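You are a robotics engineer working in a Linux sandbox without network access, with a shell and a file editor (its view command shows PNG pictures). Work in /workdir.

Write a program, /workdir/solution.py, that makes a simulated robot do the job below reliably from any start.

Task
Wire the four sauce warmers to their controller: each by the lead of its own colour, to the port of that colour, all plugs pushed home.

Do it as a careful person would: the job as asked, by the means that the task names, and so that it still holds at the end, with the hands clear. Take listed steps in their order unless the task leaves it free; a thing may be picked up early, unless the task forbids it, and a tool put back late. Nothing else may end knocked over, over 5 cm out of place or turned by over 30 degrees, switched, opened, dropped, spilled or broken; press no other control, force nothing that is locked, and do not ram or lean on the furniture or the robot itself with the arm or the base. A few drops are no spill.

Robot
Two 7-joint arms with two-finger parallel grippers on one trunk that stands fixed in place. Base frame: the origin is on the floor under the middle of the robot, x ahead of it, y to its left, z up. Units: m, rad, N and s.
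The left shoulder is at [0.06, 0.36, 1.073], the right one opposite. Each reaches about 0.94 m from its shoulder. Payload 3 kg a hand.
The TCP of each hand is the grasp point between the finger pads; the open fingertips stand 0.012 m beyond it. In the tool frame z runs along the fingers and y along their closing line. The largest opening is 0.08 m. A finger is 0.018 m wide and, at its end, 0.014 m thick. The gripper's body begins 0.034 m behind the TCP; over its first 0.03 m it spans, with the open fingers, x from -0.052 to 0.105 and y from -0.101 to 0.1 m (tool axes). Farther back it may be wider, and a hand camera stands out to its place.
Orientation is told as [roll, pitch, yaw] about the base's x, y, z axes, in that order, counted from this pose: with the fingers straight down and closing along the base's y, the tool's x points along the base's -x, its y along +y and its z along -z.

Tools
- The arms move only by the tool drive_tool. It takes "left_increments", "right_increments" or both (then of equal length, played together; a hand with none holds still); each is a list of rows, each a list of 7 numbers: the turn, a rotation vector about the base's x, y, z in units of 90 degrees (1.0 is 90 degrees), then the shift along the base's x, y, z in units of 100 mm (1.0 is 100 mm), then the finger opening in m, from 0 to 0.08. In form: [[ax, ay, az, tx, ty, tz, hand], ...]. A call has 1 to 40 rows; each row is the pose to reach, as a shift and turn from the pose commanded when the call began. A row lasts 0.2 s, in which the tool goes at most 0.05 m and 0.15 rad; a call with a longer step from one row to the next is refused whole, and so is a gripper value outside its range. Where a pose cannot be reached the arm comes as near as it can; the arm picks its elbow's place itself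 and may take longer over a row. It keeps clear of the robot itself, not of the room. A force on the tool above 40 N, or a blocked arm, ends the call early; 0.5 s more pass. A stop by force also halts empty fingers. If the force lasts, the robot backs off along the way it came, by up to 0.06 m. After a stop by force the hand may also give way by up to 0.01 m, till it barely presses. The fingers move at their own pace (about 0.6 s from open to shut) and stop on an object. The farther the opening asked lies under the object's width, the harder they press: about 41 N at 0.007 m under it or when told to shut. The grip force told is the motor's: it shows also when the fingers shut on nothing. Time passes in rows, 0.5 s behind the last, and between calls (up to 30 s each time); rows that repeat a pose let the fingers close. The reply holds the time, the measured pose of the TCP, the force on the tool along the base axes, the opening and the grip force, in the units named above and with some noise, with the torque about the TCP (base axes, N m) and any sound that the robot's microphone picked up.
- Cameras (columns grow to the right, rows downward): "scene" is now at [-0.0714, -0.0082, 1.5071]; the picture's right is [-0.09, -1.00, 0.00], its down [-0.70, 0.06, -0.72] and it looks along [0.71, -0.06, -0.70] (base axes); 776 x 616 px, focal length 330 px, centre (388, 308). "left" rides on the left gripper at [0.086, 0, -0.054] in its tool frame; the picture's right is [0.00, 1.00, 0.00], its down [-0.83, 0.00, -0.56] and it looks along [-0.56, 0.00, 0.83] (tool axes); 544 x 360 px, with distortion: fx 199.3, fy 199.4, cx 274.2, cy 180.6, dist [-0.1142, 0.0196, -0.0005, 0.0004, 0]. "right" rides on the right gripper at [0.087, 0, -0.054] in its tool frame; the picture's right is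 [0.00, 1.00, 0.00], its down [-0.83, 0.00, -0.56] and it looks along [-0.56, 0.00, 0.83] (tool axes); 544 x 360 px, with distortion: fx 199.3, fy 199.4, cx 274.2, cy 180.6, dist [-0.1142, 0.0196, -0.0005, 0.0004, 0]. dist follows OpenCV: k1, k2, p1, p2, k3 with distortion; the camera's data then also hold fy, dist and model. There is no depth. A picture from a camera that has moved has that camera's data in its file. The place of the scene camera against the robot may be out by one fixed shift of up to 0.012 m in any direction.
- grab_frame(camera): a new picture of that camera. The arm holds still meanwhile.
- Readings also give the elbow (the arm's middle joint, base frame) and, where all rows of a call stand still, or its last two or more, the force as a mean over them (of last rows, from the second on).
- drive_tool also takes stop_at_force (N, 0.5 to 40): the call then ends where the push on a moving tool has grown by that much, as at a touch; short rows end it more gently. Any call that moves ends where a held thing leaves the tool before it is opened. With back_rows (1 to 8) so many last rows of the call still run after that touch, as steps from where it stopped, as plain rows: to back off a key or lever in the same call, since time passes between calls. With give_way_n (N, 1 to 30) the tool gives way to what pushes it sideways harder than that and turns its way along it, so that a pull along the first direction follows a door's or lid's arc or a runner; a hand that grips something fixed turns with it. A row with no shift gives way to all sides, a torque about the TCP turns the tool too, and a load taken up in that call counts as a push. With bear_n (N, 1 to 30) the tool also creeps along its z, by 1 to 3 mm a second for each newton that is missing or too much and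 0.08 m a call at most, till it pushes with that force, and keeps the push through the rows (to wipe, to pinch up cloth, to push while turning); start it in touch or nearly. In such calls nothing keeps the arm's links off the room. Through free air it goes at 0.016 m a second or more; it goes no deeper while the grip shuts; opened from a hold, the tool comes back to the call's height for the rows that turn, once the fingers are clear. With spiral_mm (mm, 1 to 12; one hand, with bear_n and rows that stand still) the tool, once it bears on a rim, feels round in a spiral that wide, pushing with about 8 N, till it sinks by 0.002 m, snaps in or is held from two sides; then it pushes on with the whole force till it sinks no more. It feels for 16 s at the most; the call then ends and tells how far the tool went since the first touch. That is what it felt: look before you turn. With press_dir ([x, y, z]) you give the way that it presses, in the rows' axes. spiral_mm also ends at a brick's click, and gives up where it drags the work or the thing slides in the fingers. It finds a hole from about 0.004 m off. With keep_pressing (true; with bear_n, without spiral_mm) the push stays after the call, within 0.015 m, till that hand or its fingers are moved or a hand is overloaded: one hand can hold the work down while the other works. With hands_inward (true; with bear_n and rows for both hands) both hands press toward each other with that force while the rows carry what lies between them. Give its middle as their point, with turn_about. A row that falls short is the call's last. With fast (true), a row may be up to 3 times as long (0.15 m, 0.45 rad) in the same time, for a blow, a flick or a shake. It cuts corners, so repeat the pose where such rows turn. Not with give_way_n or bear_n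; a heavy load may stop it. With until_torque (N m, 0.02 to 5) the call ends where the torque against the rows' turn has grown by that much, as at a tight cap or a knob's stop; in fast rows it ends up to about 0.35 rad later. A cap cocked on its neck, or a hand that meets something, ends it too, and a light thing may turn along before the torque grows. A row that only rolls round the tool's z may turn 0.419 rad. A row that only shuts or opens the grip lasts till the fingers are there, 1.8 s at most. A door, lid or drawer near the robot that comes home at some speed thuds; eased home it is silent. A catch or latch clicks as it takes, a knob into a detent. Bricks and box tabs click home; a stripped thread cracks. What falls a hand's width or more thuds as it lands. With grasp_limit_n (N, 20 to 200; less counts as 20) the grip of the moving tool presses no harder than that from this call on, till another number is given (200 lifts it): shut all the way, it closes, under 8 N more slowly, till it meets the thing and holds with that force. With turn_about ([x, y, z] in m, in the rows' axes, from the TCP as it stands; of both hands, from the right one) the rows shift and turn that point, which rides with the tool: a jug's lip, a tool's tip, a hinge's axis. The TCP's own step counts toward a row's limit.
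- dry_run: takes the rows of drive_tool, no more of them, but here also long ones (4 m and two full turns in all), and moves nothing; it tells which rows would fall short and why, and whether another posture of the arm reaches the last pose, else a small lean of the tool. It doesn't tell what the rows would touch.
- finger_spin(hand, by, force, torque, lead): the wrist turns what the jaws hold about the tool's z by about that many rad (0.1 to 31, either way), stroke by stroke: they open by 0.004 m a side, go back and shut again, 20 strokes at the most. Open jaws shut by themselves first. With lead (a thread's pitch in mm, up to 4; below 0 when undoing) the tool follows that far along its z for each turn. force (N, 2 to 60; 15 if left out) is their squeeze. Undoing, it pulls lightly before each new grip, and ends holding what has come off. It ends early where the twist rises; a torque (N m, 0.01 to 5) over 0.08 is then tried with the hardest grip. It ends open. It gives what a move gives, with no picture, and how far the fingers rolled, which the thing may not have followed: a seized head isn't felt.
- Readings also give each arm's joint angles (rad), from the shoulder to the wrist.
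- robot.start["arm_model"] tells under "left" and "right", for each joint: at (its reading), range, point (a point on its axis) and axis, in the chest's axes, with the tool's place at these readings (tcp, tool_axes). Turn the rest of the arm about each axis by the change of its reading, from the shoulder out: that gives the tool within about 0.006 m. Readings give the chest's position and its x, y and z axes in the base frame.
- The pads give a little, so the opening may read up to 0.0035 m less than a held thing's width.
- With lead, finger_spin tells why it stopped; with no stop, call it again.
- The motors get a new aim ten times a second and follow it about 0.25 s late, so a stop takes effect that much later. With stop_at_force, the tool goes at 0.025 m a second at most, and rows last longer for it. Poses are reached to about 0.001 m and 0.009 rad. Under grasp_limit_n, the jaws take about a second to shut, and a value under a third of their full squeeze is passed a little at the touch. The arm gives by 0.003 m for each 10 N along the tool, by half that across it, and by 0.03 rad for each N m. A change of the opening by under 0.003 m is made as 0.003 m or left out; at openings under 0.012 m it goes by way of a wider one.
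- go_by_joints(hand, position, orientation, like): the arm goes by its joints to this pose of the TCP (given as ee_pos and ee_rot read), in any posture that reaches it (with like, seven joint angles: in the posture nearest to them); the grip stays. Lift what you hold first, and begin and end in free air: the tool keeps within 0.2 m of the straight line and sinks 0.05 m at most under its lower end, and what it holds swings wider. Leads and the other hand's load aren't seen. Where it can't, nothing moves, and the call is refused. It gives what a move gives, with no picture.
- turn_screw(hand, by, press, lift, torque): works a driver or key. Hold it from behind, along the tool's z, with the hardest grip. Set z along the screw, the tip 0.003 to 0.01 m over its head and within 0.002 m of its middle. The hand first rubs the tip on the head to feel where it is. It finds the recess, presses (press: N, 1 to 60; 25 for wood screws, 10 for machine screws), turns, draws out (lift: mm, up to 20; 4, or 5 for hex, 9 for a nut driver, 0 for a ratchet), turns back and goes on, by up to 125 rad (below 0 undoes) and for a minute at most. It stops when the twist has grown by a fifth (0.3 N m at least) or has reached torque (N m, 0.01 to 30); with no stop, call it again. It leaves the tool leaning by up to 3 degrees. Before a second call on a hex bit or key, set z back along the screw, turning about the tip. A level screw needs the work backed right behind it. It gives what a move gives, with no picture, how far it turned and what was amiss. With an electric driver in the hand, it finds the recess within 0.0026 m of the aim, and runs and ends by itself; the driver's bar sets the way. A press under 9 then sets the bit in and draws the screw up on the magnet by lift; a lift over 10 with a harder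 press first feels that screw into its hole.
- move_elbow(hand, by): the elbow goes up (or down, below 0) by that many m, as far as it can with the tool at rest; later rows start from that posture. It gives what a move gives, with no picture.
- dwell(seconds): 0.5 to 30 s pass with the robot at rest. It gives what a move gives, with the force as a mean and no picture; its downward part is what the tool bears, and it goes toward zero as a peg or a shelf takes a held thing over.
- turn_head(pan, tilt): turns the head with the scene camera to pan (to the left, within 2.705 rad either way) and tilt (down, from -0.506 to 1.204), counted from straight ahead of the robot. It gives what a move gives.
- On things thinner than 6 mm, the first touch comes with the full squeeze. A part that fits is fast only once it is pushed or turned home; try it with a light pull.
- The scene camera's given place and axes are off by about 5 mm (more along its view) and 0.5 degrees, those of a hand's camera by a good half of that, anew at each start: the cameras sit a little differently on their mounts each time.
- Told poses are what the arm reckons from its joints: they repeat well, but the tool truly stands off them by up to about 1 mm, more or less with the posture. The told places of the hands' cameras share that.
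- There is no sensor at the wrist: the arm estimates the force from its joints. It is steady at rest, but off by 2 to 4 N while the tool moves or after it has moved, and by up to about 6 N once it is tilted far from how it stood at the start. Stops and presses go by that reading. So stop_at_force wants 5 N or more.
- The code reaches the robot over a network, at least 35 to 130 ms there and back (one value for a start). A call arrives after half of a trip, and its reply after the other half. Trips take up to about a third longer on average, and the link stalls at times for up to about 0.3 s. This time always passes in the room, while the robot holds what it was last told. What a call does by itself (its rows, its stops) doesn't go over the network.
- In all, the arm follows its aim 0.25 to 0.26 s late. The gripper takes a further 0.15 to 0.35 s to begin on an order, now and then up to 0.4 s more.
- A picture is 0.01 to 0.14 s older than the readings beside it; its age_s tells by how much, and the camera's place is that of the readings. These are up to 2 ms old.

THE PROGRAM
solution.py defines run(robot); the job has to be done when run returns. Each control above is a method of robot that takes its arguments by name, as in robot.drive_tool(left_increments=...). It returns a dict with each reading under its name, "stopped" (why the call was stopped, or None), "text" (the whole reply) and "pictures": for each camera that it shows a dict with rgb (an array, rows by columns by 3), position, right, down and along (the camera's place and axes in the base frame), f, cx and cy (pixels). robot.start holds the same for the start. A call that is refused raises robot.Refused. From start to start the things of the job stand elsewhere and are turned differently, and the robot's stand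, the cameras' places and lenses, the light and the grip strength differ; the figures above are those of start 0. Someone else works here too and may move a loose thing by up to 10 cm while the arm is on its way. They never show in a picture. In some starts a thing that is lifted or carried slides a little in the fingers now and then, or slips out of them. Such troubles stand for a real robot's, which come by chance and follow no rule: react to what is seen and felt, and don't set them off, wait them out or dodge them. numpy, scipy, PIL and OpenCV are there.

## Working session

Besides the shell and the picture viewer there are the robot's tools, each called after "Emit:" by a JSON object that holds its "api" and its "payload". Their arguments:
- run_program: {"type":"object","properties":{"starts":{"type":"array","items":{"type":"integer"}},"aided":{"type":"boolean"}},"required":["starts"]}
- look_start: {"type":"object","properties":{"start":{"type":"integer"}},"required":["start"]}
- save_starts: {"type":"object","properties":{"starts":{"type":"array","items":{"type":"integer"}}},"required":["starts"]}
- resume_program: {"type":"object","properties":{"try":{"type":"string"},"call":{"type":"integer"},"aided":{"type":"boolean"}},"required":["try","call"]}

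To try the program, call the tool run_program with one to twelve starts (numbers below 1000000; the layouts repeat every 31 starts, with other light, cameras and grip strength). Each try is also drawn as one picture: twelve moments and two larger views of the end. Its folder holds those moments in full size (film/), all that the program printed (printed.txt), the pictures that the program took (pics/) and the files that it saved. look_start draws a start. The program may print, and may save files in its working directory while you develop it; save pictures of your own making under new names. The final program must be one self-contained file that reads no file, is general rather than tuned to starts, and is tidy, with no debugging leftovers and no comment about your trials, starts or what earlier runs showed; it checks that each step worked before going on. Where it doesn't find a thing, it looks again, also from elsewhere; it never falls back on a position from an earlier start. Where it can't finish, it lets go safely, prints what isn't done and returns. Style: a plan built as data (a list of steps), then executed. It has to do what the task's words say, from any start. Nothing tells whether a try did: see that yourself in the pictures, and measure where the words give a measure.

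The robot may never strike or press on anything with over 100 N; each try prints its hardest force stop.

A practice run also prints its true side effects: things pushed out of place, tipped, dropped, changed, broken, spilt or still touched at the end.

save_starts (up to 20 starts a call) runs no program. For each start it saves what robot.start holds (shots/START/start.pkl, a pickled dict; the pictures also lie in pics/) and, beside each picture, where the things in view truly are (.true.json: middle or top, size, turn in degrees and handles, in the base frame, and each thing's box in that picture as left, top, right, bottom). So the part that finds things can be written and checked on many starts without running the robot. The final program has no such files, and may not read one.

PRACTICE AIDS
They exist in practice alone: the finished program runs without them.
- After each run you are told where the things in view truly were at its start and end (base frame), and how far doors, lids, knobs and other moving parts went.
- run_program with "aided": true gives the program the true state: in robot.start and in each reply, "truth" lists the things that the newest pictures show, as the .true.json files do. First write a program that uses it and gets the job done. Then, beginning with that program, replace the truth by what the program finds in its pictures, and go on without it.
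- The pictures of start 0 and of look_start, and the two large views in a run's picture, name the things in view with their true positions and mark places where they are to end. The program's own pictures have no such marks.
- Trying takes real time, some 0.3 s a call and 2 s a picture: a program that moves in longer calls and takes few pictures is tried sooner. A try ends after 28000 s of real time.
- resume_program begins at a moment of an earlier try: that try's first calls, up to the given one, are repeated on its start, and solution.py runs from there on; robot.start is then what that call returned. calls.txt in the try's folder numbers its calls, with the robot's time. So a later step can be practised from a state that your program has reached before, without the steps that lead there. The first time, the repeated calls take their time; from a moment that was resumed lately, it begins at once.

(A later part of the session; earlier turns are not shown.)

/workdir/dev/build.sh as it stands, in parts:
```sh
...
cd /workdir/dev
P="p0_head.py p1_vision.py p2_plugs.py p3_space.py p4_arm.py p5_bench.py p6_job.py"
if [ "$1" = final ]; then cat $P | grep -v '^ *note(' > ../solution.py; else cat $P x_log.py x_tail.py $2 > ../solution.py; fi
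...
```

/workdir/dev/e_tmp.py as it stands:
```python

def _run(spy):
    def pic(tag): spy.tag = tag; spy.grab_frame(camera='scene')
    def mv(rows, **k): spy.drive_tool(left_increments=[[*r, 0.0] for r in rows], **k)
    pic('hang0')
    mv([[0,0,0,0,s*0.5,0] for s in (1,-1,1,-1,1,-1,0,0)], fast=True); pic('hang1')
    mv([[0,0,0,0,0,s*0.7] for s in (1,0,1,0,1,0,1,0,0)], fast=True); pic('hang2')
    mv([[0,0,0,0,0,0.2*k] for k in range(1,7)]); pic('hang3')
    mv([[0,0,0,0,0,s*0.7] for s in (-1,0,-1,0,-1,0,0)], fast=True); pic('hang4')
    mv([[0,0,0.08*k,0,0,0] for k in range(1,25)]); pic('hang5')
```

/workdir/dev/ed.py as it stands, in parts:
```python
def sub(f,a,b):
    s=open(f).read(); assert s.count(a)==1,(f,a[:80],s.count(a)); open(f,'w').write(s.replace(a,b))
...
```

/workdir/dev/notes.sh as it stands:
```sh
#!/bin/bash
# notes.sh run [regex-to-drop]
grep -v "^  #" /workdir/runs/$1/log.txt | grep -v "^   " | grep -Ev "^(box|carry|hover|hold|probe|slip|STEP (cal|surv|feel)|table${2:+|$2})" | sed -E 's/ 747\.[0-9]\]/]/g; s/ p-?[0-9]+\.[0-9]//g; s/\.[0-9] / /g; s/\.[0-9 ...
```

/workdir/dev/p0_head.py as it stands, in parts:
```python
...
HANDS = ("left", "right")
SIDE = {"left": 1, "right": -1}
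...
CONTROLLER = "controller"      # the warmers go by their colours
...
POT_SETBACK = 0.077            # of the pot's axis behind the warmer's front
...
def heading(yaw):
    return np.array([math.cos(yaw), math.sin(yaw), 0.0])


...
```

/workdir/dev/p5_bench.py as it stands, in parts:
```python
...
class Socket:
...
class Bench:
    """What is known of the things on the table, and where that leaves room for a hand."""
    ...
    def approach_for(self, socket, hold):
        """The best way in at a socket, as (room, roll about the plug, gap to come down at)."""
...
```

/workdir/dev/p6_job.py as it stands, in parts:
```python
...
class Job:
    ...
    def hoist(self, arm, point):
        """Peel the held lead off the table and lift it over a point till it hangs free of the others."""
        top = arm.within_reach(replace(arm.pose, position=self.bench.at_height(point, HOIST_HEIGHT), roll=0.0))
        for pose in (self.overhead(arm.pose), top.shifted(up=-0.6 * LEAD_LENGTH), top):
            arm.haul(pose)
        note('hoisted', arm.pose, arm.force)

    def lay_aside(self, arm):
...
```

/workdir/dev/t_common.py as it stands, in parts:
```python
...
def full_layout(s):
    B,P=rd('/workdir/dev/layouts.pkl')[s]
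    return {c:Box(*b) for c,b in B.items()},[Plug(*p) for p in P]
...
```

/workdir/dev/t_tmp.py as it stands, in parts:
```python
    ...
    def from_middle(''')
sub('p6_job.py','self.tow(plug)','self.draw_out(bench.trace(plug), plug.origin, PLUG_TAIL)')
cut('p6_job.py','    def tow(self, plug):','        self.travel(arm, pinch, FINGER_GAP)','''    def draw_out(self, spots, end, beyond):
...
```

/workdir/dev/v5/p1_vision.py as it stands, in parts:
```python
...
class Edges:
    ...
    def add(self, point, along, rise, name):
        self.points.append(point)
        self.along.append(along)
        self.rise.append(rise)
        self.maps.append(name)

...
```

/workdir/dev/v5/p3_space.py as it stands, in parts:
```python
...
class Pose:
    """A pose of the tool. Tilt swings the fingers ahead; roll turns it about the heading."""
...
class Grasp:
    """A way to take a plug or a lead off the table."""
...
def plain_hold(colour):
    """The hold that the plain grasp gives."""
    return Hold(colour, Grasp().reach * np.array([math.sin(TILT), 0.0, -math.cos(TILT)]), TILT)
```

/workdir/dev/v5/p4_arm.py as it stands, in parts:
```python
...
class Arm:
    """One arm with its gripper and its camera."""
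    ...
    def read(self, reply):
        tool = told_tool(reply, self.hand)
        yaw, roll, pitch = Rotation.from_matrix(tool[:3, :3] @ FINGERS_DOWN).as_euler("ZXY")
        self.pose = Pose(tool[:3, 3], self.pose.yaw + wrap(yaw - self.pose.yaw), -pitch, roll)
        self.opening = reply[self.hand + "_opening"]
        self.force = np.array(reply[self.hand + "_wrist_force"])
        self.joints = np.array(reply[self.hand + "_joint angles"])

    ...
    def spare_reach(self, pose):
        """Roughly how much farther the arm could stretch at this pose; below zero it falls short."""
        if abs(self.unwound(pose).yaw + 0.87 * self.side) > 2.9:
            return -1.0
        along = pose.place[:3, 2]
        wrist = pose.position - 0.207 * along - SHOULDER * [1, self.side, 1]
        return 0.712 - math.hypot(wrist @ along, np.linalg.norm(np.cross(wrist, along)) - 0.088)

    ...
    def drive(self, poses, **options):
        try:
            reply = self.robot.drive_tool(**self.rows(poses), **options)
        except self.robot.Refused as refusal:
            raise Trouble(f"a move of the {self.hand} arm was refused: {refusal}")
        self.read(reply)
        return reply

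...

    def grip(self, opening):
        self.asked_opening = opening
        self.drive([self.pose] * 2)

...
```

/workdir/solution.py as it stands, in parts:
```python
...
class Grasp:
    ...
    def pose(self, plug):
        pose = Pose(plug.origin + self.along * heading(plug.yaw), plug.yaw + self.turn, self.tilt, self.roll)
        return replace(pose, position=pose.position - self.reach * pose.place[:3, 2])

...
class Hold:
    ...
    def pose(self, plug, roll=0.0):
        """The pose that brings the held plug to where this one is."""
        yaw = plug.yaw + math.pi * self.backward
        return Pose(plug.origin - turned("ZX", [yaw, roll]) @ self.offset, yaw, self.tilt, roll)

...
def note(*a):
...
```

View /workdir/dev/a.png

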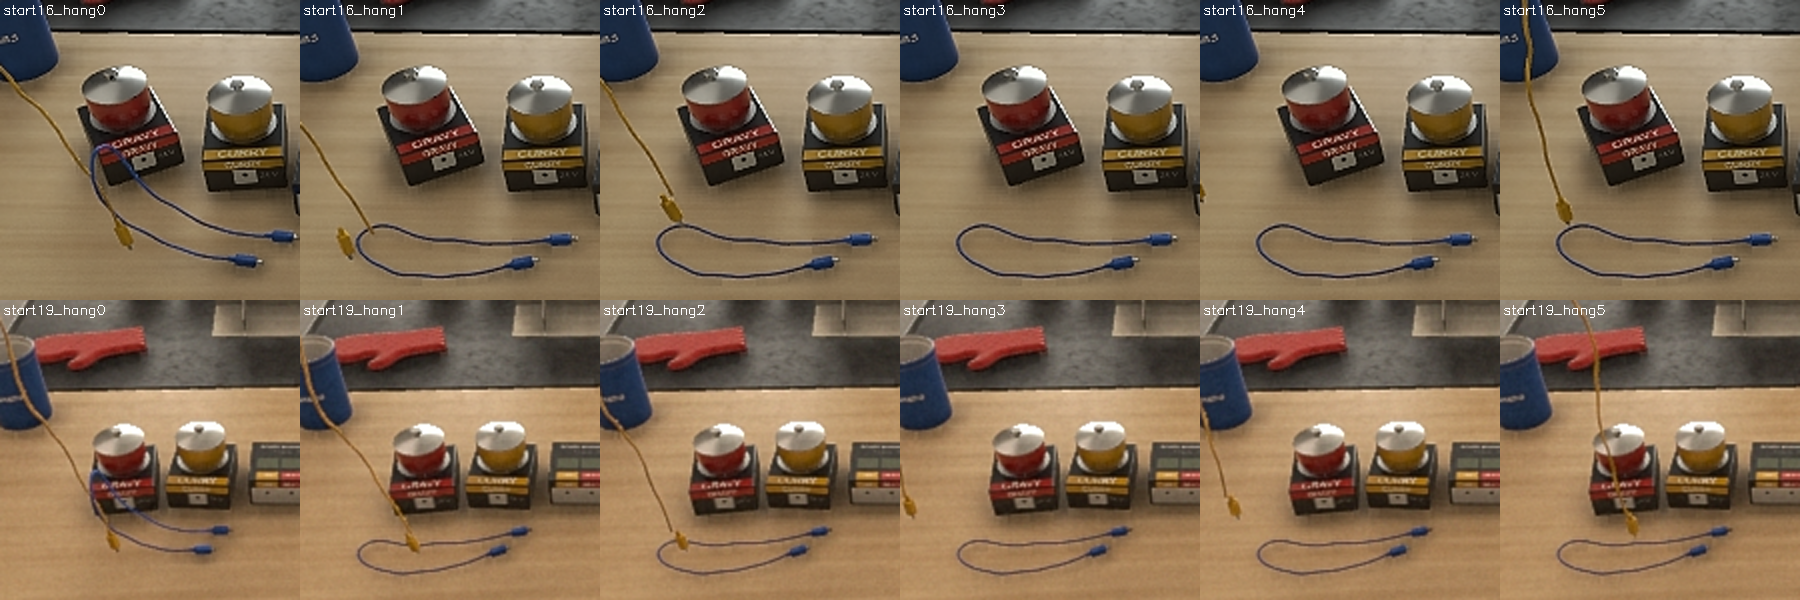

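```bash
cd /workdir/dev; python3 - <<'E'
from ed import *
sub('p4_arm.py','''    def grip(self, opening):''','''    def shake(self):
        """Shake the hand from side to side, so that whatever clings to a hanging lead slides off."""
        self.drive([replace(self.pose, position=self.pose.position + [0.0, 0.05 * swing, 0.0])
                    for swing in (1, -1, 1, -1, 1, -1, 0, 0)], fast=True)

    def grip(self, opening):''')
sub('p6_job.py','''        note('hoisted', arm.pose, arm.force)
''','''        arm.shake()
        note('hoisted', arm.pose, arm.force)
''')
E
ls ../runs | grep -E "_start(1|4|7|9|17|28)$" | tr '\n' ' '; python3 seq.py 033_start1:0:9:1 033_start4:0:9:1 033_start7:0:9:1 033_start9:0:9:1 033_start17:0:9:1 $(ls ../runs | grep "_start28$" | head -1):0:9:1; for s in 1 4 7 9 17; do ./notes.sh 033_start$s | grep -E "^(pinned [a-z]|pull)" | head -3; done; cat e_tmp.py > /dev/null; cat ../runs/034_start28/solution.py | sed -n '/^def _run(spy)/,$p'
```

```text
002_start1 009_start1 009_start17 009_start28 009_start7 011_start9 013_start1 013_start4 013_start7 014_start4 015_start1 015_start17 015_start9 016_start17 016_start9 017_start17 018_start17 019_start7 019_start9 020_start1 020_start17 020_start28 020_start7 020_start9 021_start28 021_start9 022_start7 022_start9 023_start9 024_start9 025_start9 027_start9 028_start9 029_start9 033_start1 033_start17 033_start4 033_start7 033_start9 034_start28 035_start1 035_start17 035_start7 036_start4 pull P[671. -54. 765.] y119 t-0.00 r-0.33 P[781. -215. 910.] y119 t-0.00 r-0.33 P[781. -215. 910.] y119 t-0.00 r-0.33 0.3940 @144 p30
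pull P[671. -28. 762.] y-118 t0.30 r0.23 P[726. 143. 910.] y-118 t0.30 r0.23 P[726. 143. 910.] y-118 t0.30 r0.23 0.2620 @217 p42
pull P[718. 209. 760.] y-111 t-0.01 r0.23 P[718. 209. 910.] y-111 t-0.01 r0.23 P[678. 287. 910.] y-111 t-0.01 r0.23 0.2700 @348 p70
pull P[664. -34. 761.] y-118 t0.15 r0.23 P[693. 43. 910.] y-118 t0.15 r0.23 P[693. 43. 910.] y-118 t0.15 r0.23 0.4000 @219 p44
def _run(spy):
    job = Job(spy); b = job.bench
    execute([(job.calibrate,), (job.survey,)])
    log('pinned', b.pinned('blue'))
    arm = job.arms[0]; box = b.boxes['red']
    knob = b.at_height(box.origin + POT_SETBACK * heading(box.yaw), 0.137)
    def tr(tag):
        rep = spy.grab_frame(camera='right'); rep2 = spy.grab_frame(camera='scene')
        log('T', tag, [(t['name'], t['centre'], t['yaw'], t.get('size')) for t in rep['truth'] + rep2['truth'] if 'gravy' in t['name']][:1], 'F', arm.force, arm.opening, arm.pose.position)
    pose = Pose(knob, box.yaw, 0.2)
    job.travel(arm, pose.shifted(up=0.04), 0.0)
    arm.look()
    log('touch', arm.feel(pose.shifted(up=-0.02), 6.0, stride=0.002), arm.pose.position, arm.force)
    arm.go(pose.shifted(up=0.03), 0.01); arm.grip(0.035)
    log('touch2', arm.feel(pose.shifted(up=-0.015), 6.0, stride=0.002), arm.pose.position, arm.force)
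    arm.nudge(0.002 * UP); arm.look()
    other = job.arms[1]
    other.go(Pose(np.array([0.55, 0.05, 0.83]), 0.9, 0.9))
    tr('before')
    arm.grip(0.0); tr('gripped')
    if arm.opening > 0.005:
        start = arm.pose
        for up in (0.005, 0.015, 0.03):
            arm.go(start.shifted(up=up), 0.005); arm.drive([arm.pose] * 3); tr(up)
        arm.feel(start, 10.0, stride=0.002); tr('down')
    arm.grip(0.035); arm.go(arm.pose.shifted(up=0.04), 0.01); tr('end')
```

View /workdir/dev/a.png

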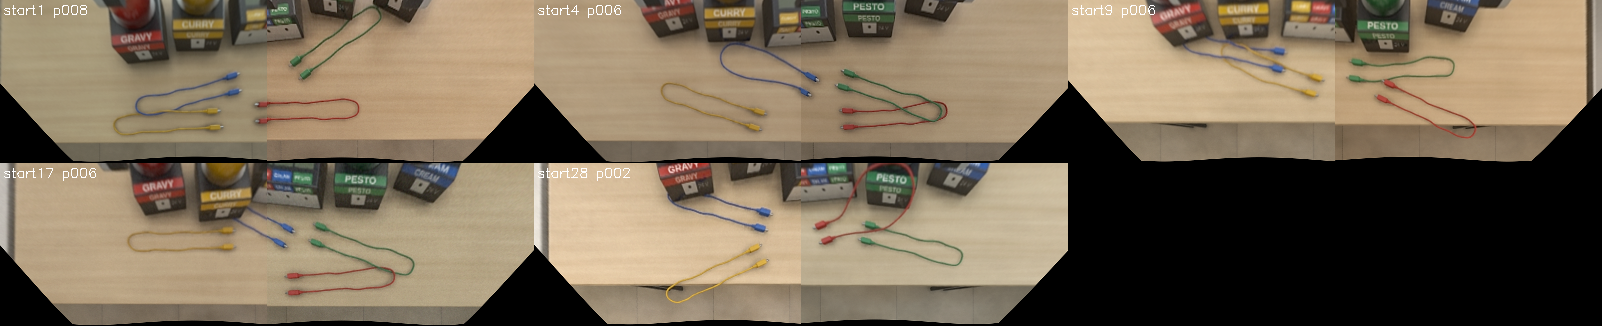

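```bash
cd /workdir/dev; ./notes.sh 033_start1 'seat|set aside|pinned @' | tail -32; echo; ./notes.sh 033_start22 'seat|set aside|pinned @' | tail -14; grep -h "^opening" ../runs/03[0-9]*/log.txt ../runs/02[0-9]*/log.txt | awk '{printf "%s ", $2}'
```

```text
fetch the green warmer green[638 -209 746] y80 green[653 -14 746] y84 | way @272 p56
take green[638 -209 746] y80 0.7229 right G(a-5 u0.00 t0.30 r0.00 c1 e0) @273 p56
opening 0.0157 @280 p57
TROUBLE the fingers didn't shut on the green plug @281 p57
fetch the green warmer green[640 -206 746] y80 green[651 -14 746] y84 | way @289 p60
take green[640 -206 746] y80 1.7400 right G(a0 u0.00 t0.30 r0.00 c1 e-24) @290 p60
put green[649. -210 746] y86 0.0000 0.0003 @299 p61
fetch the green warmer green[648 -209 746] y86 green[652 -36 746] y81 | way @313 p64
take green[648 -209 746] y86 0.7360 right G(a0 u0.00 t0.30 r0.00 c1 e0) @314 p64
opening 0.0158 @321 p65
TROUBLE the fingers didn't shut on the green plug @322 p65
fetch the green warmer green[647 -208 746] y88 green[653 -36 746] y81 | way @330 p68
take green[647 -208 746] y88 1.7401 right G(a0 u0.00 t0.30 r0.00 c1 e-24) @331 p68
put green[662. -214 746] y86 0.0000 0.0069 @340 p69
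fetch the green warmer green[661 -215. 746] y85 green[652 -42 746] y81 | way @354 p72
take green[661 -215. 746] y85 0.6881 right G(a0 u0.00 t0.30 r0.00 c1 e0) @355 p72
fetch the green port green[634 -29 746] y43 | way @399 p81
straighten [-0 -0 0 2 0 0 -0] [0. -0 -0 2 -0 0 -0] @400 p81
take green[634 -29 746] y43 0.6877 left G(a0 u0.00 t0.30 r0.00 c1 e0) @402 p81
STEP free_lead blue @434 p85
STEP wire blue @439 p87
fetch the blue port blue[641 184 746] y-102 blue[627 167 746] y281 | way blue[627 167 746] y281 @442 p88
take blue[627 167 746] y281 1.2313 left G(a0 u-0.45 t0.30 r0.00 c5 e0) @443 p88
put blue[623. 17 746] y-86 0.0000 0.0000 @450 p89
fetch the blue port blue[738 190 746] y280 blue[626 5 746] y275 | way @463 p92
take blue[738 190 746] y280 @463 p92
rake P[755. 211. 757.] y1 t0.30 r0.00 -0.0177 @463 p92
TROUBLE there is no room behind the blue plug @463 p92
fetch the blue port blue[737 190 746] y279 blue[625. 5 746] y275 | way @470 p95
take blue[737 190 746] y279 @470 p95
tow 1.8281 left P[646. 303. 751.] y365 t0.00 r0.00 33 P[530. 334. 766.] y365 t0.00 r0.00 @471 p95
TROUBLE the fingers met something beside the lead @476 p95

straighten [1. -0 -1 2 -0 1 0] [2. 0 -2 2 0 1. -0] @509 p104
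hanging None @516 p106
TROUBLE found no loose yellow plug @516 p106
hanging None @540 p114
TROUBLE found no loose yellow plug @540 p114
straighten [1. -0 -1 2 -0 1 0] [2. 0 -2 2 0 1. -0] @558 p120
hanging None @565 p122
TROUBLE found no loose yellow plug @565 p122
straighten [-0 -0 0 2 0 0 -0] [-0 -0 -0 2 -0. 0 -0] @575 p126
hanging None @590 p130
TROUBLE found no loose yellow plug @590 p130
straighten [1. -0 -1 2 -0 1 0] [2. 0 -2 2 0 1. -0] @608 p136
hanging None @615 p138
TROUBLE found no loose yellow plug @615 p138
0.0166 0.0166 0.0163 0.0163 0.0157 0.0158 0.0166 0.0000 0.0032 0.0024 0.0000 0.0164 0.0161 
```

```bash
cd /workdir/dev; cat p2_plugs.py; cat t_common.py | head -63
```

```text
# ---------------------------------------------------------------- plugs

@dataclass
class Plug:
    """A plug. Its origin is the middle of its body; x points along the pin."""
    colour: str
    origin: np.ndarray
    yaw: float
    pitch: float = 0.0

    @property
    def place(self):
        return place_of([*self.origin, self.yaw, self.pitch])


def plug_outline(view, place, colour):
    """Those edges of a plug's rounded body that bound it in a view."""
    half = np.array([PLUG_HALF_LENGTH, PLUG_HALF_WIDTH, PLUG_HALF_WIDTH]) - PLUG_ROUNDING
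    camera = carry(np.linalg.inv(place), view.camera[:3, 3])
    lead = grid(np.linspace(-0.04, -PLUG_HALF_LENGTH, 14), [0], [0]) - camera
    edges = Edges()
    for axis, signs in itertools.product(range(3), grid([1, -1], [1, -1])):
        corner = np.insert(signs, axis, 0)
        if np.sum((corner * camera > half)[corner != 0]) != 1:
            continue
        along = np.eye(3)[axis]
        for share in np.linspace(-0.9, 0.9, 9 if axis == 0 else 5):
            point = half * (corner + share * along)
            ray = (point - camera) / np.linalg.norm(point - camera)
            out = np.cross(along, ray)
            out *= np.sign(out @ corner) / np.linalg.norm(out)
            if np.linalg.norm(np.cross(lead, ray), axis=1).min() > 0.0022:
                edges.add(point + PLUG_ROUNDING * out, along, -out, colour)
    return edges


def fit_plug(views, plug, doubt, reaches=(4, 3, 2), masked=True):
    """Refine a plug on its outline. Returns it and the share of the outline that agrees."""
    state, agreeing = fit_edges(views, lambda view, place: plug_outline(view, place, plug.colour),
                                [*plug.origin, plug.yaw, plug.pitch], doubt, reaches, 18, masked)
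    return Plug(plug.colour, state[:3], *state[3:]), agreeing


def plug_pattern(colour):
    """A body of the colour, wider than a lead, with the lead going on at one end only."""
    def points(xs, ys):
        return colour, grid(xs, ys, [PLUG_HALF_WIDTH])

    body = [points([-0.01, -0.003, 0.003, 0.01], [y]) for y in (-0.0045, 0.0, 0.0045)]
    beside = colour, grid([-0.02, -0.007, 0.007, 0.02], [-0.014, 0.014], [PLUG_HALF_WIDTH])

    def score(right, middle, left, off_body, tail, nose):
        filled = np.minimum(np.minimum(right, left), middle)
        return filled * (0.8 + 0.4 * (tail - nose)) - 0.6 * off_body

    return body + [beside, points([-0.019, -0.023, -0.027], [0.0]), points([0.019, 0.023, 0.027], [0.0])], score


def lead_end(view, plug):
    """Above zero where the picture shows the lead at the plug's tail, below where at its pin."""
    shown = []
    for way in (-1, 1):
        fan = grid(way * np.array([0.020, 0.023, 0.026, 0.030, 0.035, 0.04]), np.linspace(-1, 1, 7), [0.0])
        fan[:, 1] *= 0.35 * (np.abs(fan[:, 0]) - 0.016)
        fan[:, 2] = -0.1 * (np.abs(fan[:, 0]) - 0.02)
        value, _ = view.look_up(plug.colour + " lead", carry(plug.place, fan))
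        shown.append(value.reshape(-1, 7).max(1).mean())
    return shown[0] - shown[1]


def find_plugs(views, colour, area, table_z):
    """The plugs of a colour that lie on the table in an area, the surest first."""
    groups, score = plug_pattern(colour)
    matches = match_on_table(views, groups, score, area, 0.002, np.radians(np.arange(0, 360, 15)), table_z)
    fits = []
    for match, place, yaw in peaks(*matches, 0.008, 0.4, 8):
        rough = Plug(colour, place + PLUG_HALF_WIDTH * UP, yaw)
        seeing = [view for view in views if view.look_up(colour, rough.origin[None])[1][0]]
        if seeing:
            view = min(seeing, key=lambda view: np.linalg.norm(view.camera[:3, 3] - place))
            plug, agreeing = fit_plug([view], rough, [0.005, 0.005, 0.0003, 0.3, 0.01])
            if lead_end(view, plug) < 0:
                plug = replace(plug, yaw=wrap(plug.yaw + math.pi))
            if agreeing > 0.5:
                fits.append((match + agreeing, plug))
    found = []
    for _, plug in sorted(fits, key=lambda fit: -fit[0]):
        if all(distance_from_plug(other, plug.origin) > 0.004 for other in found):
            found.append(plug)
    return found


def find_hanging(views, colour, middle, reach, step):
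    """The middle of a plug in the air, within reach of a point each way; None unless two views show one."""
    ways = [np.arange(-way, way, step) for way in reach]
    points = (middle + grid(*ways)).reshape(-1, len(ways[2]), 3)
    shown = []
    for view in views:
        blur = 0.005 * view.picture["f"] / np.linalg.norm((view.camera[:3, 3] - middle)[::2])
        shown.append(sample(cv2.GaussianBlur(view.maps[colour] * view.clear, (0, 0), blur), view.project(points)).ravel())
    second = np.sort(shown, axis=0)[-2]
    best = np.argmax(second + np.mean(shown, axis=0))
    note('   hang', second[best], np.array(shown)[:, best] * 100)
    return points.reshape(-1, 3)[best] if second[best] > 0.35 else None


def measure_slip(view, hold):
    """How much higher than thought a plug sits in the fingers; None if it isn't seen there.

    The camera looks at the plug's rear, which is wide down to its lower edge and thin below.
    """
    view = view.seen_from(Pose(np.zeros(3), 0.0, hold.tilt).place)
    step = 0.00025
    heights = np.arange(0.016, -0.02, -step)
    rear = grid([-PLUG_HALF_LENGTH], np.arange(-0.009, 0.0091, 0.0005), heights) + hold.offset
    width = 0.0005 * view.look_up(hold.colour, rear)[0].reshape(-1, len(heights)).sum(0)
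    body = ramp(width, 0.0075, 0.0115)
    score, row = max((body[row - 24:row].mean() - 0.5 * body[row:row + 12].mean(), row)
                     for row in range(24, len(heights) - 12))
    edge = heights[row - 8] - step * body[row - 8:row + 8].sum()
    return edge + PLUG_HALF_WIDTH - PLUG_ROUNDING if score > 0.7 else None


def measure_seat(views, box, colour):
    """How far the plug of a colour stands out of its socket on a box; None if there is none."""
    views = [view.seen_from(np.linalg.inv(box.place) @ view.tool) for view in views]
    y = box.offsets()[box.colours.index(colour)]
    fits = [fit_plug(views, Plug(colour, np.array([-PLUG_HALF_LENGTH - gap, y, 0.0]), 0.0),
                     [0.003, 0.0007, 0.0003, 0.04, 0.04], (3, 2)) for gap in (0.0, 0.004, 0.008)]
    plug, agreeing = max(fits, key=lambda fit: fit[1])
    return -plug.origin[0] - PLUG_HALF_LENGTH if agreeing > 0.5 else None


def seen_leads(views, colours, points):
    """How plainly the nearest view shows a lead of these colours at each point, 0 to 1."""
    shown = np.zeros(points.shape[:-1])
    middle = points.reshape(-1, 3).mean(0)
    for view in sorted(views, key=lambda view: -np.linalg.norm(view.camera[:3, 3] - middle)):
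        pixels = view.project(points)
        value = np.max([sample(view.maps[colour + " lead"], pixels) for colour in colours], axis=0)
        shown = np.where(sample(view.clear, pixels) > 0.99, value, shown)
    return shown


def trace_lead(views, plug, length, table_z):
    """Follow a lead from a plug's tail. Returns spots on it, each heading back to the plug."""
    ahead = np.arange(0.002, 0.03, 0.002)
    point = plug.origin - PLUG_TAIL * heading(plug.yaw)
    yaw, spots, lost = plug.yaw, [], 0
    while len(spots) * TRACE_STEP < length and lost < 7:
        point[2] = max(table_z + LEAD_RADIUS, point[2] - 0.35 * TRACE_STEP)
        turns, bends = grid(np.linspace(-0.4, 0.4, 9), np.linspace(-36, 36, 9)).T
        yaws = yaw + turns[:, None] + bends[:, None] * ahead
        arcs = point - 0.002 * np.cumsum(np.stack([np.cos(yaws), np.sin(yaws), 0 * yaws], -1), axis=1)
        shown = seen_leads(views, [plug.colour], arcs)
        best = np.argmax(shown.mean(1) - 0.25 * np.abs(turns) - 0.002 * np.abs(bends))
        point, yaw = arcs[best, 1], yaws[best, 1]
        lost = 0 if shown[best, 1] > 0.3 else lost + 1
        spots.append(Plug(plug.colour, point.copy(), yaw))
    return spots[:len(spots) - lost]


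def find_table_edge(views, table_z):
    """Two points on the near edge of the table, which is lighter than the floor."""
    def contrast(ends):
        line = np.linspace([ends[0], -0.35, table_z], [ends[1], 0.35, table_z], 60)
        steps = []
        for view in views:
            (top, on), (floor, off) = (view.look_up("light", line + [x, 0, 0]) for x in (0.004, -0.004))
            steps.extend(np.clip(top - floor, -0.3, 0.3)[on & off])
        return np.sum(steps)

    guesses = grid(np.arange(0.42, 0.62, 0.004), np.arange(-0.04, 0.041, 0.005)) @ [[1, 1], [-1, 1]]
    right, left = max(guesses, key=contrast)
    return np.array([right, -0.35, table_z]), np.array([left, 0.35, table_z])
import sys,pickle,glob,time,json; sys.path.insert(0,'/workdir/dev')
for _f in ('p0_head','p1_vision','p2_plugs','p3_space'):
    try: exec(compile(open(f'/workdir/dev/{_f}.py').read(),_f,'exec'))
    except FileNotFoundError: pass
from mont import mont
A=np.array
np.set_printoptions(precision=1,suppress=True,linewidth=200)
STARTS=[0,1,3,5,7,10,13,17,20,23,28,29]
def rd(f): return pickle.load(open(f,'rb'))
def mkview(d,eyes): return View(d['pictures'][d['cam']],eyes[d['cam']],d[d['cam']+'_opening'])
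def session(s):
    st=rd(f'/workdir/shots/{s}/start.pkl'); eyes={h:Eye(st,h) for h in HANDS}
    D={f.split('/')[-1][:-4]:rd(f) for f in sorted(glob.glob(f'/workdir/runs/009_start{s}/p0*.pkl'))}
    for h in HANDS:
        ov=[d for k,d in D.items() if 'over' in k and d['cam']==h][0]
        eyes[h].cast=measure_cast(mkview(ov,eyes),.74)
        m=calibrate_mount([mkview(d,eyes) for k,d in D.items() if '_cal_' in k and d['cam']==h][:2])
        if m is None: print('cal failed',s,h)
        else: eyes[h].mount=m
    T={}
    for d in list(D.values())[::-1]:
        for t in d['truth']: T[t['name'] if 'plug' not in t['name'] else (t['name'],round(t['centre'][0]*50),round(t['centre'][1]*50))]=t
    return eyes,D,T
NAMES={'red':'gravy warmer','yellow':'curry warmer','green':'pesto warmer','blue':'cream warmer','controller':'warmer controller'}
def truebox(t):
    a=math.radians(t['yaw']+90); c=A(t['centre'])-heading(a)*t['size'][1]/2; c[2]=.7742; return c,a

def layout(s):
    T={}
    for f in glob.glob(f'/workdir/shots/{s}/pics/*.true.json'):
        j=json.load(open(f)); j=j if isinstance(j,list) else j.get('things',j)
        for t in j: T[(t['name'],tuple(t['centre']))]=t
    T=list(T.values()); boxes={}; plugs=[]
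    for c,n in NAMES.items():
        for t in T:
            if t['name']==n: boxes[c]=Box((c,) if c!='controller' else ('yellow','red','blue','green'),*truebox(t))
    for c in COLOURS:
        P=[A(t['centre']) for t in T if t['name']==c+' plug']; L=[A(t['centre']) for t in T if t['name']==c+' lead']
        if len(P)==2:
            d=P[0]-P[1]; n=A([d[1],-d[0],0]); n*=np.sign(n@(P[0]-L[0]))
            plugs+=[Plug(c,p,math.atan2(n[1],n[0])) for p in sorted(P,key=lambda p:p[0])]
    return boxes,plugs
def eyes_of(f):
    import os
    E={}
    for h,(a,b,c) in rd((f if os.path.isdir(f) else os.path.dirname(f))+'/eyes.pkl').items():
        e=Eye.__new__(Eye); e.told_mount,e.mount,e.cast=a,b,c; E[h]=e
    return E
def full_layout(s):
    B,P=rd('/workdir/dev/layouts.pkl')[s]
    return {c:Box(*b) for c,b in B.items()},[Plug(*p) for p in P]
BGR={'red':(220,40,40),'yellow':(220,170,0),'green':(30,150,60),'blue':(40,80,230),'controller':(60,60,60)}
def draw_layout(boxes,plugs,sc=330,cable=True):
    im=np.full((int(.58*sc),int(1.12*sc),3),235,np.uint8)
    px=lambda p:np.round(np.stack([(.56-A(p)[...,1])*sc,(1.04-A(p)[...,0])*sc],-1)*16).astype(np.int32)
    for c,b in boxes.items():
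        d,w=WARMER_SIZE if b.is_warmer else CONTROLLER_SIZE
        cv2.fillPoly(im,[px(carry(b.place,[[0,-w/2,0],[0,w/2,0],[d,w/2,0],[d,-w/2,0]]))],tuple(int(.5*k+110) for k in BGR[c]),cv2.LINE_AA,4)
    for p in plugs:
        cv2.fillPoly(im,[px(carry(p.place,[[-.0135,-.0065,0],[-.0135,.0065,0],[.0135,.0065,0],[.0235,0,0],[.0135,-.0065,0]]))],BGR[p.colour],cv2.LINE_AA,4)
        if cable: cv2.polylines(im,[px(carry(p.place,[[0,0,0],[-.27,0,0]]))],False,BGR[p.colour],1,cv2.LINE_AA,4)
    cv2.rectangle(im,(0,0),(im.shape[1]-1,im.shape[0]-1),(0,0,0))
    return im
```

```bash
cd /workdir/dev; ./notes.sh 033_start22 'seat|set aside|pinned @|straighten' | sed -n '/STEP wire yellow/,$p' | head -16; python3 - <<'E'
from t_common import *
exec(open('p5_bench.py').read()); note=lambda *a:0
R=[]
for s in range(31):
    B,P=full_layout(s); b=Bench(); b.boxes=B; b.table_z=.74; r=[]
    for c in ('green','blue','yellow','red'):
        for k in (Socket(CONTROLLER,c),Socket(c,c)):
            room,roll,gap=b.approach_for(k,plain_hold(c)); r.append((room,s,str(k),roll)); b.filled.add(k)
    R+=r
for r in sorted(R)[:6]: print(round(r[0]*1000,1),r[1:])
class A_: pass
exec(open('p4_arm.py').read())
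for s,c in [(1,'green'),(4,'yellow'),(7,'yellow'),(9,'red'),(17,'yellow'),(28,'red')]:
    B,P=full_layout(s); box=B[c]; knob=box.origin+POT_SETBACK*heading(box.yaw); knob[2]=.876
    arms=[]
    for h in HANDS: a=Arm.__new__(Arm); a.side=SIDE[h]; arms.append(a)
    col='green' if s==1 else 'blue'
    print(s,knob*1000,[[round(1000*a.spare_reach(Pose(knob+[0,0,.04],box.yaw,t))) for t in (.2,.4,.6)] for a in arms],[(np.round(p.origin[:2]*1000),[round(1000*a.spare_reach(Grasp().pose(p))) for a in arms]) for p in P if p.colour==col])
E
```

```text
STEP wire yellow @403 p77
fetch the yellow port yellow[701 436 746] y22 yellow[538 575 746] y166 | way @406 p78
take yellow[701 436 746] y22 1.0137 left G(a0 u0.22 t0.15 r-0.23 c1 e0) @407 p78
opening 0.0000 @414 p79
TROUBLE the fingers didn't shut on the yellow plug @415 p79
fetch the yellow port yellow[704 432 746] y19 yellow[538 575 746] y164 | way @423 p82
take yellow[704 432 746] y19 2.8712 left G(a0 u0.00 t0.00 r-0.33 c1 e36) @424 p82
put yellow[727. 564 746] y29 0.0000 0.0000 @433 p83
fetch the yellow port yellow[512 577 746] y228 yellow[727 563 746] y27 | way yellow[727 563 746] y27 @450 p88
take yellow[728 564 746] y27 0.6074 left G(a0 u0.00 t0.30 r0.00 c5 e0) @453 p89
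put yellow[584. 189 746] y57 0.0220 0.0000 @460 p90
hanging None @490 p98
TROUBLE found no loose yellow plug @490 p98
hanging None @516 p106
TROUBLE found no loose yellow plug @516 p106
hanging None @540 p114Traceback (most recent call last):
  File "<stdin>", line 8, in <module>
  File "<string>", line 344, in approach_for
  File "<string>", line 344, in <genexpr>
  File "<string>", line 56, in plug_at
KeyError: 'red'
```

```bash
cd /workdir/dev; python3 - <<'E'
from t_common import *
exec(open('p5_bench.py').read()); note=lambda *a:0
R=[]
for s in range(31):
    B,P=full_layout(s); b=Bench(); b.boxes=B; b.table_z=.74; r=[]
    for c in ('green','blue','yellow','red'):
        for k in (Socket(CONTROLLER,c),Socket(c,c)):
            if k.box not in B: print('no',s,k.box); continue
            room,roll,gap=b.approach_for(k,plain_hold(c)); r.append((room,s,str(k),roll)); b.filled.add(k)
    R+=r
for r in sorted(R)[:6]: print(round(r[0]*1000,1),r[1:])
exec(open('p4_arm.py').read())
for s,c in [(1,'green'),(4,'yellow'),(7,'yellow'),(9,'red'),(17,'yellow'),(28,'red')]:
    B,P=full_layout(s)
    if c not in B: continue
    box=B[c]; knob=box.origin+POT_SETBACK*heading(box.yaw); knob[2]=.876
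    arms=[]
    for h in HANDS: a=Arm.__new__(Arm); a.side=SIDE[h]; arms.append(a)
    col='green' if s==1 else 'blue'
    print(s,knob*1000,[[round(1000*a.spare_reach(Pose(knob+[0,0,.04],box.yaw,t))) for t in (.2,.4,.6)] for a in arms],[(np.round(p.origin[:2]*1000),[round(1000*a.spare_reach(Grasp().pose(p))) for a in arms]) for p in P if p.colour==col])
E
grep -E "^(T|touch)" ../runs/034_start28/log.txt | cut -c1-200
```

```text
no 25 red
no 27 red
no 30 red
-1.0 (17, 'the yellow port', np.float64(0.29999999999999993))
-0.1 (8, 'the blue warmer', np.float64(0.6))
0.6 (26, 'the blue warmer', np.float64(0.4999999999999999))
2.5 (26, 'the red warmer', np.float64(-0.4))
2.9 (14, 'the green port', np.float64(-0.2))
3.1 (15, 'the blue warmer', np.float64(0.29999999999999993))
1 [ 910.8 -188.3  876. ] [[-176, -144, -118], [-32, 0, 26]] [(array([ 679., -104.]), [-1000, 101]), (array([714., -78.]), [-1000, 60])]
4 [845.  199.4 876. ] [[36, 70, 97], [-132, -102, -79]] [(array([634., -13.]), [107, -1000]), (array([673., -33.]), [64, -1000])]
7 [839.  232.2 876. ] [[49, 83, 110], [-147, -119, -96]] [(array([678., 200.]), [164, -83]), (array([722., 203.]), [122, -117])]
9 [839.5 404.5 876. ] [[57, 91, 117], [-257, -226, -201]] [(array([692., 157.]), [132, -73]), (array([739., 151.]), [86, -104])]
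17 [803.9 134.3 876. ] [[58, 90, 116], [-59, -28, -3]] [(array([667., -37.]), [66, -1000]), (array([706., -58.]), [23, -1000])]
28 [855.7 305.7 876. ] [[39, 73, 99], [-203, -172, -146]] [(array([699., 112.]), [104, -56]), (array([741.,  99.]), [61, -81])]
touch 0.03280215738230004 [0.8546 0.3042 0.8898] [2.8 1.4 0.6]
touch2 0.012804766086634185 [0.854  0.3039 0.8748] [1.5 0.4 2. ]
T before [('gravy warmer', [0.844, 0.303, 0.808], -77.0, [0.115, 0.13, 0.136])] F [ 2.  -0.4  0.4] 0.035 [0.8539 0.3041 0.876 ]
T gripped [('gravy warmer', [0.844, 0.303, 0.809], -77.0, [0.115, 0.13, 0.136])] F [ 0.3  1.8 -0.3] 0.0196 [0.8541 0.3052 0.8767]
T 0.005 [('gravy warmer', [0.844, 0.303, 0.809], -77.0, [0.115, 0.13, 0.136])] F [ 4.7  1.  -8.3] 0.0196 [0.854  0.305  0.8767]
T 0.015 [('gravy warmer', [0.852, 0.304, 0.824], -77.0, [0.115, 0.13, 0.136])] F [  0.9  -0.2 -23. ] 0.0194 [0.8548 0.3046 0.8966]
T 0.03 [('gravy warmer', [0.851, 0.304, 0.834], -77.0, [0.115, 0.13, 0.136])] F [  0.   -1.9 -24.3] 0.0194 [0.8535 0.305  0.9063]
T down [('gravy warmer', [0.851, 0.304, 0.814], -77.0, [0.115, 0.13, 0.136])] F [  3.4  -0.9 -18.6] 0.0194 [0.8544 0.3049 0.8857]
T end [('gravy warmer', [0.855, 0.305, 0.808], -79.0, [0.115, 0.13, 0.136])] F [ 1.3  0.3 -1.2] 0.0354 [0.854  0.3048 0.924 ]
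```

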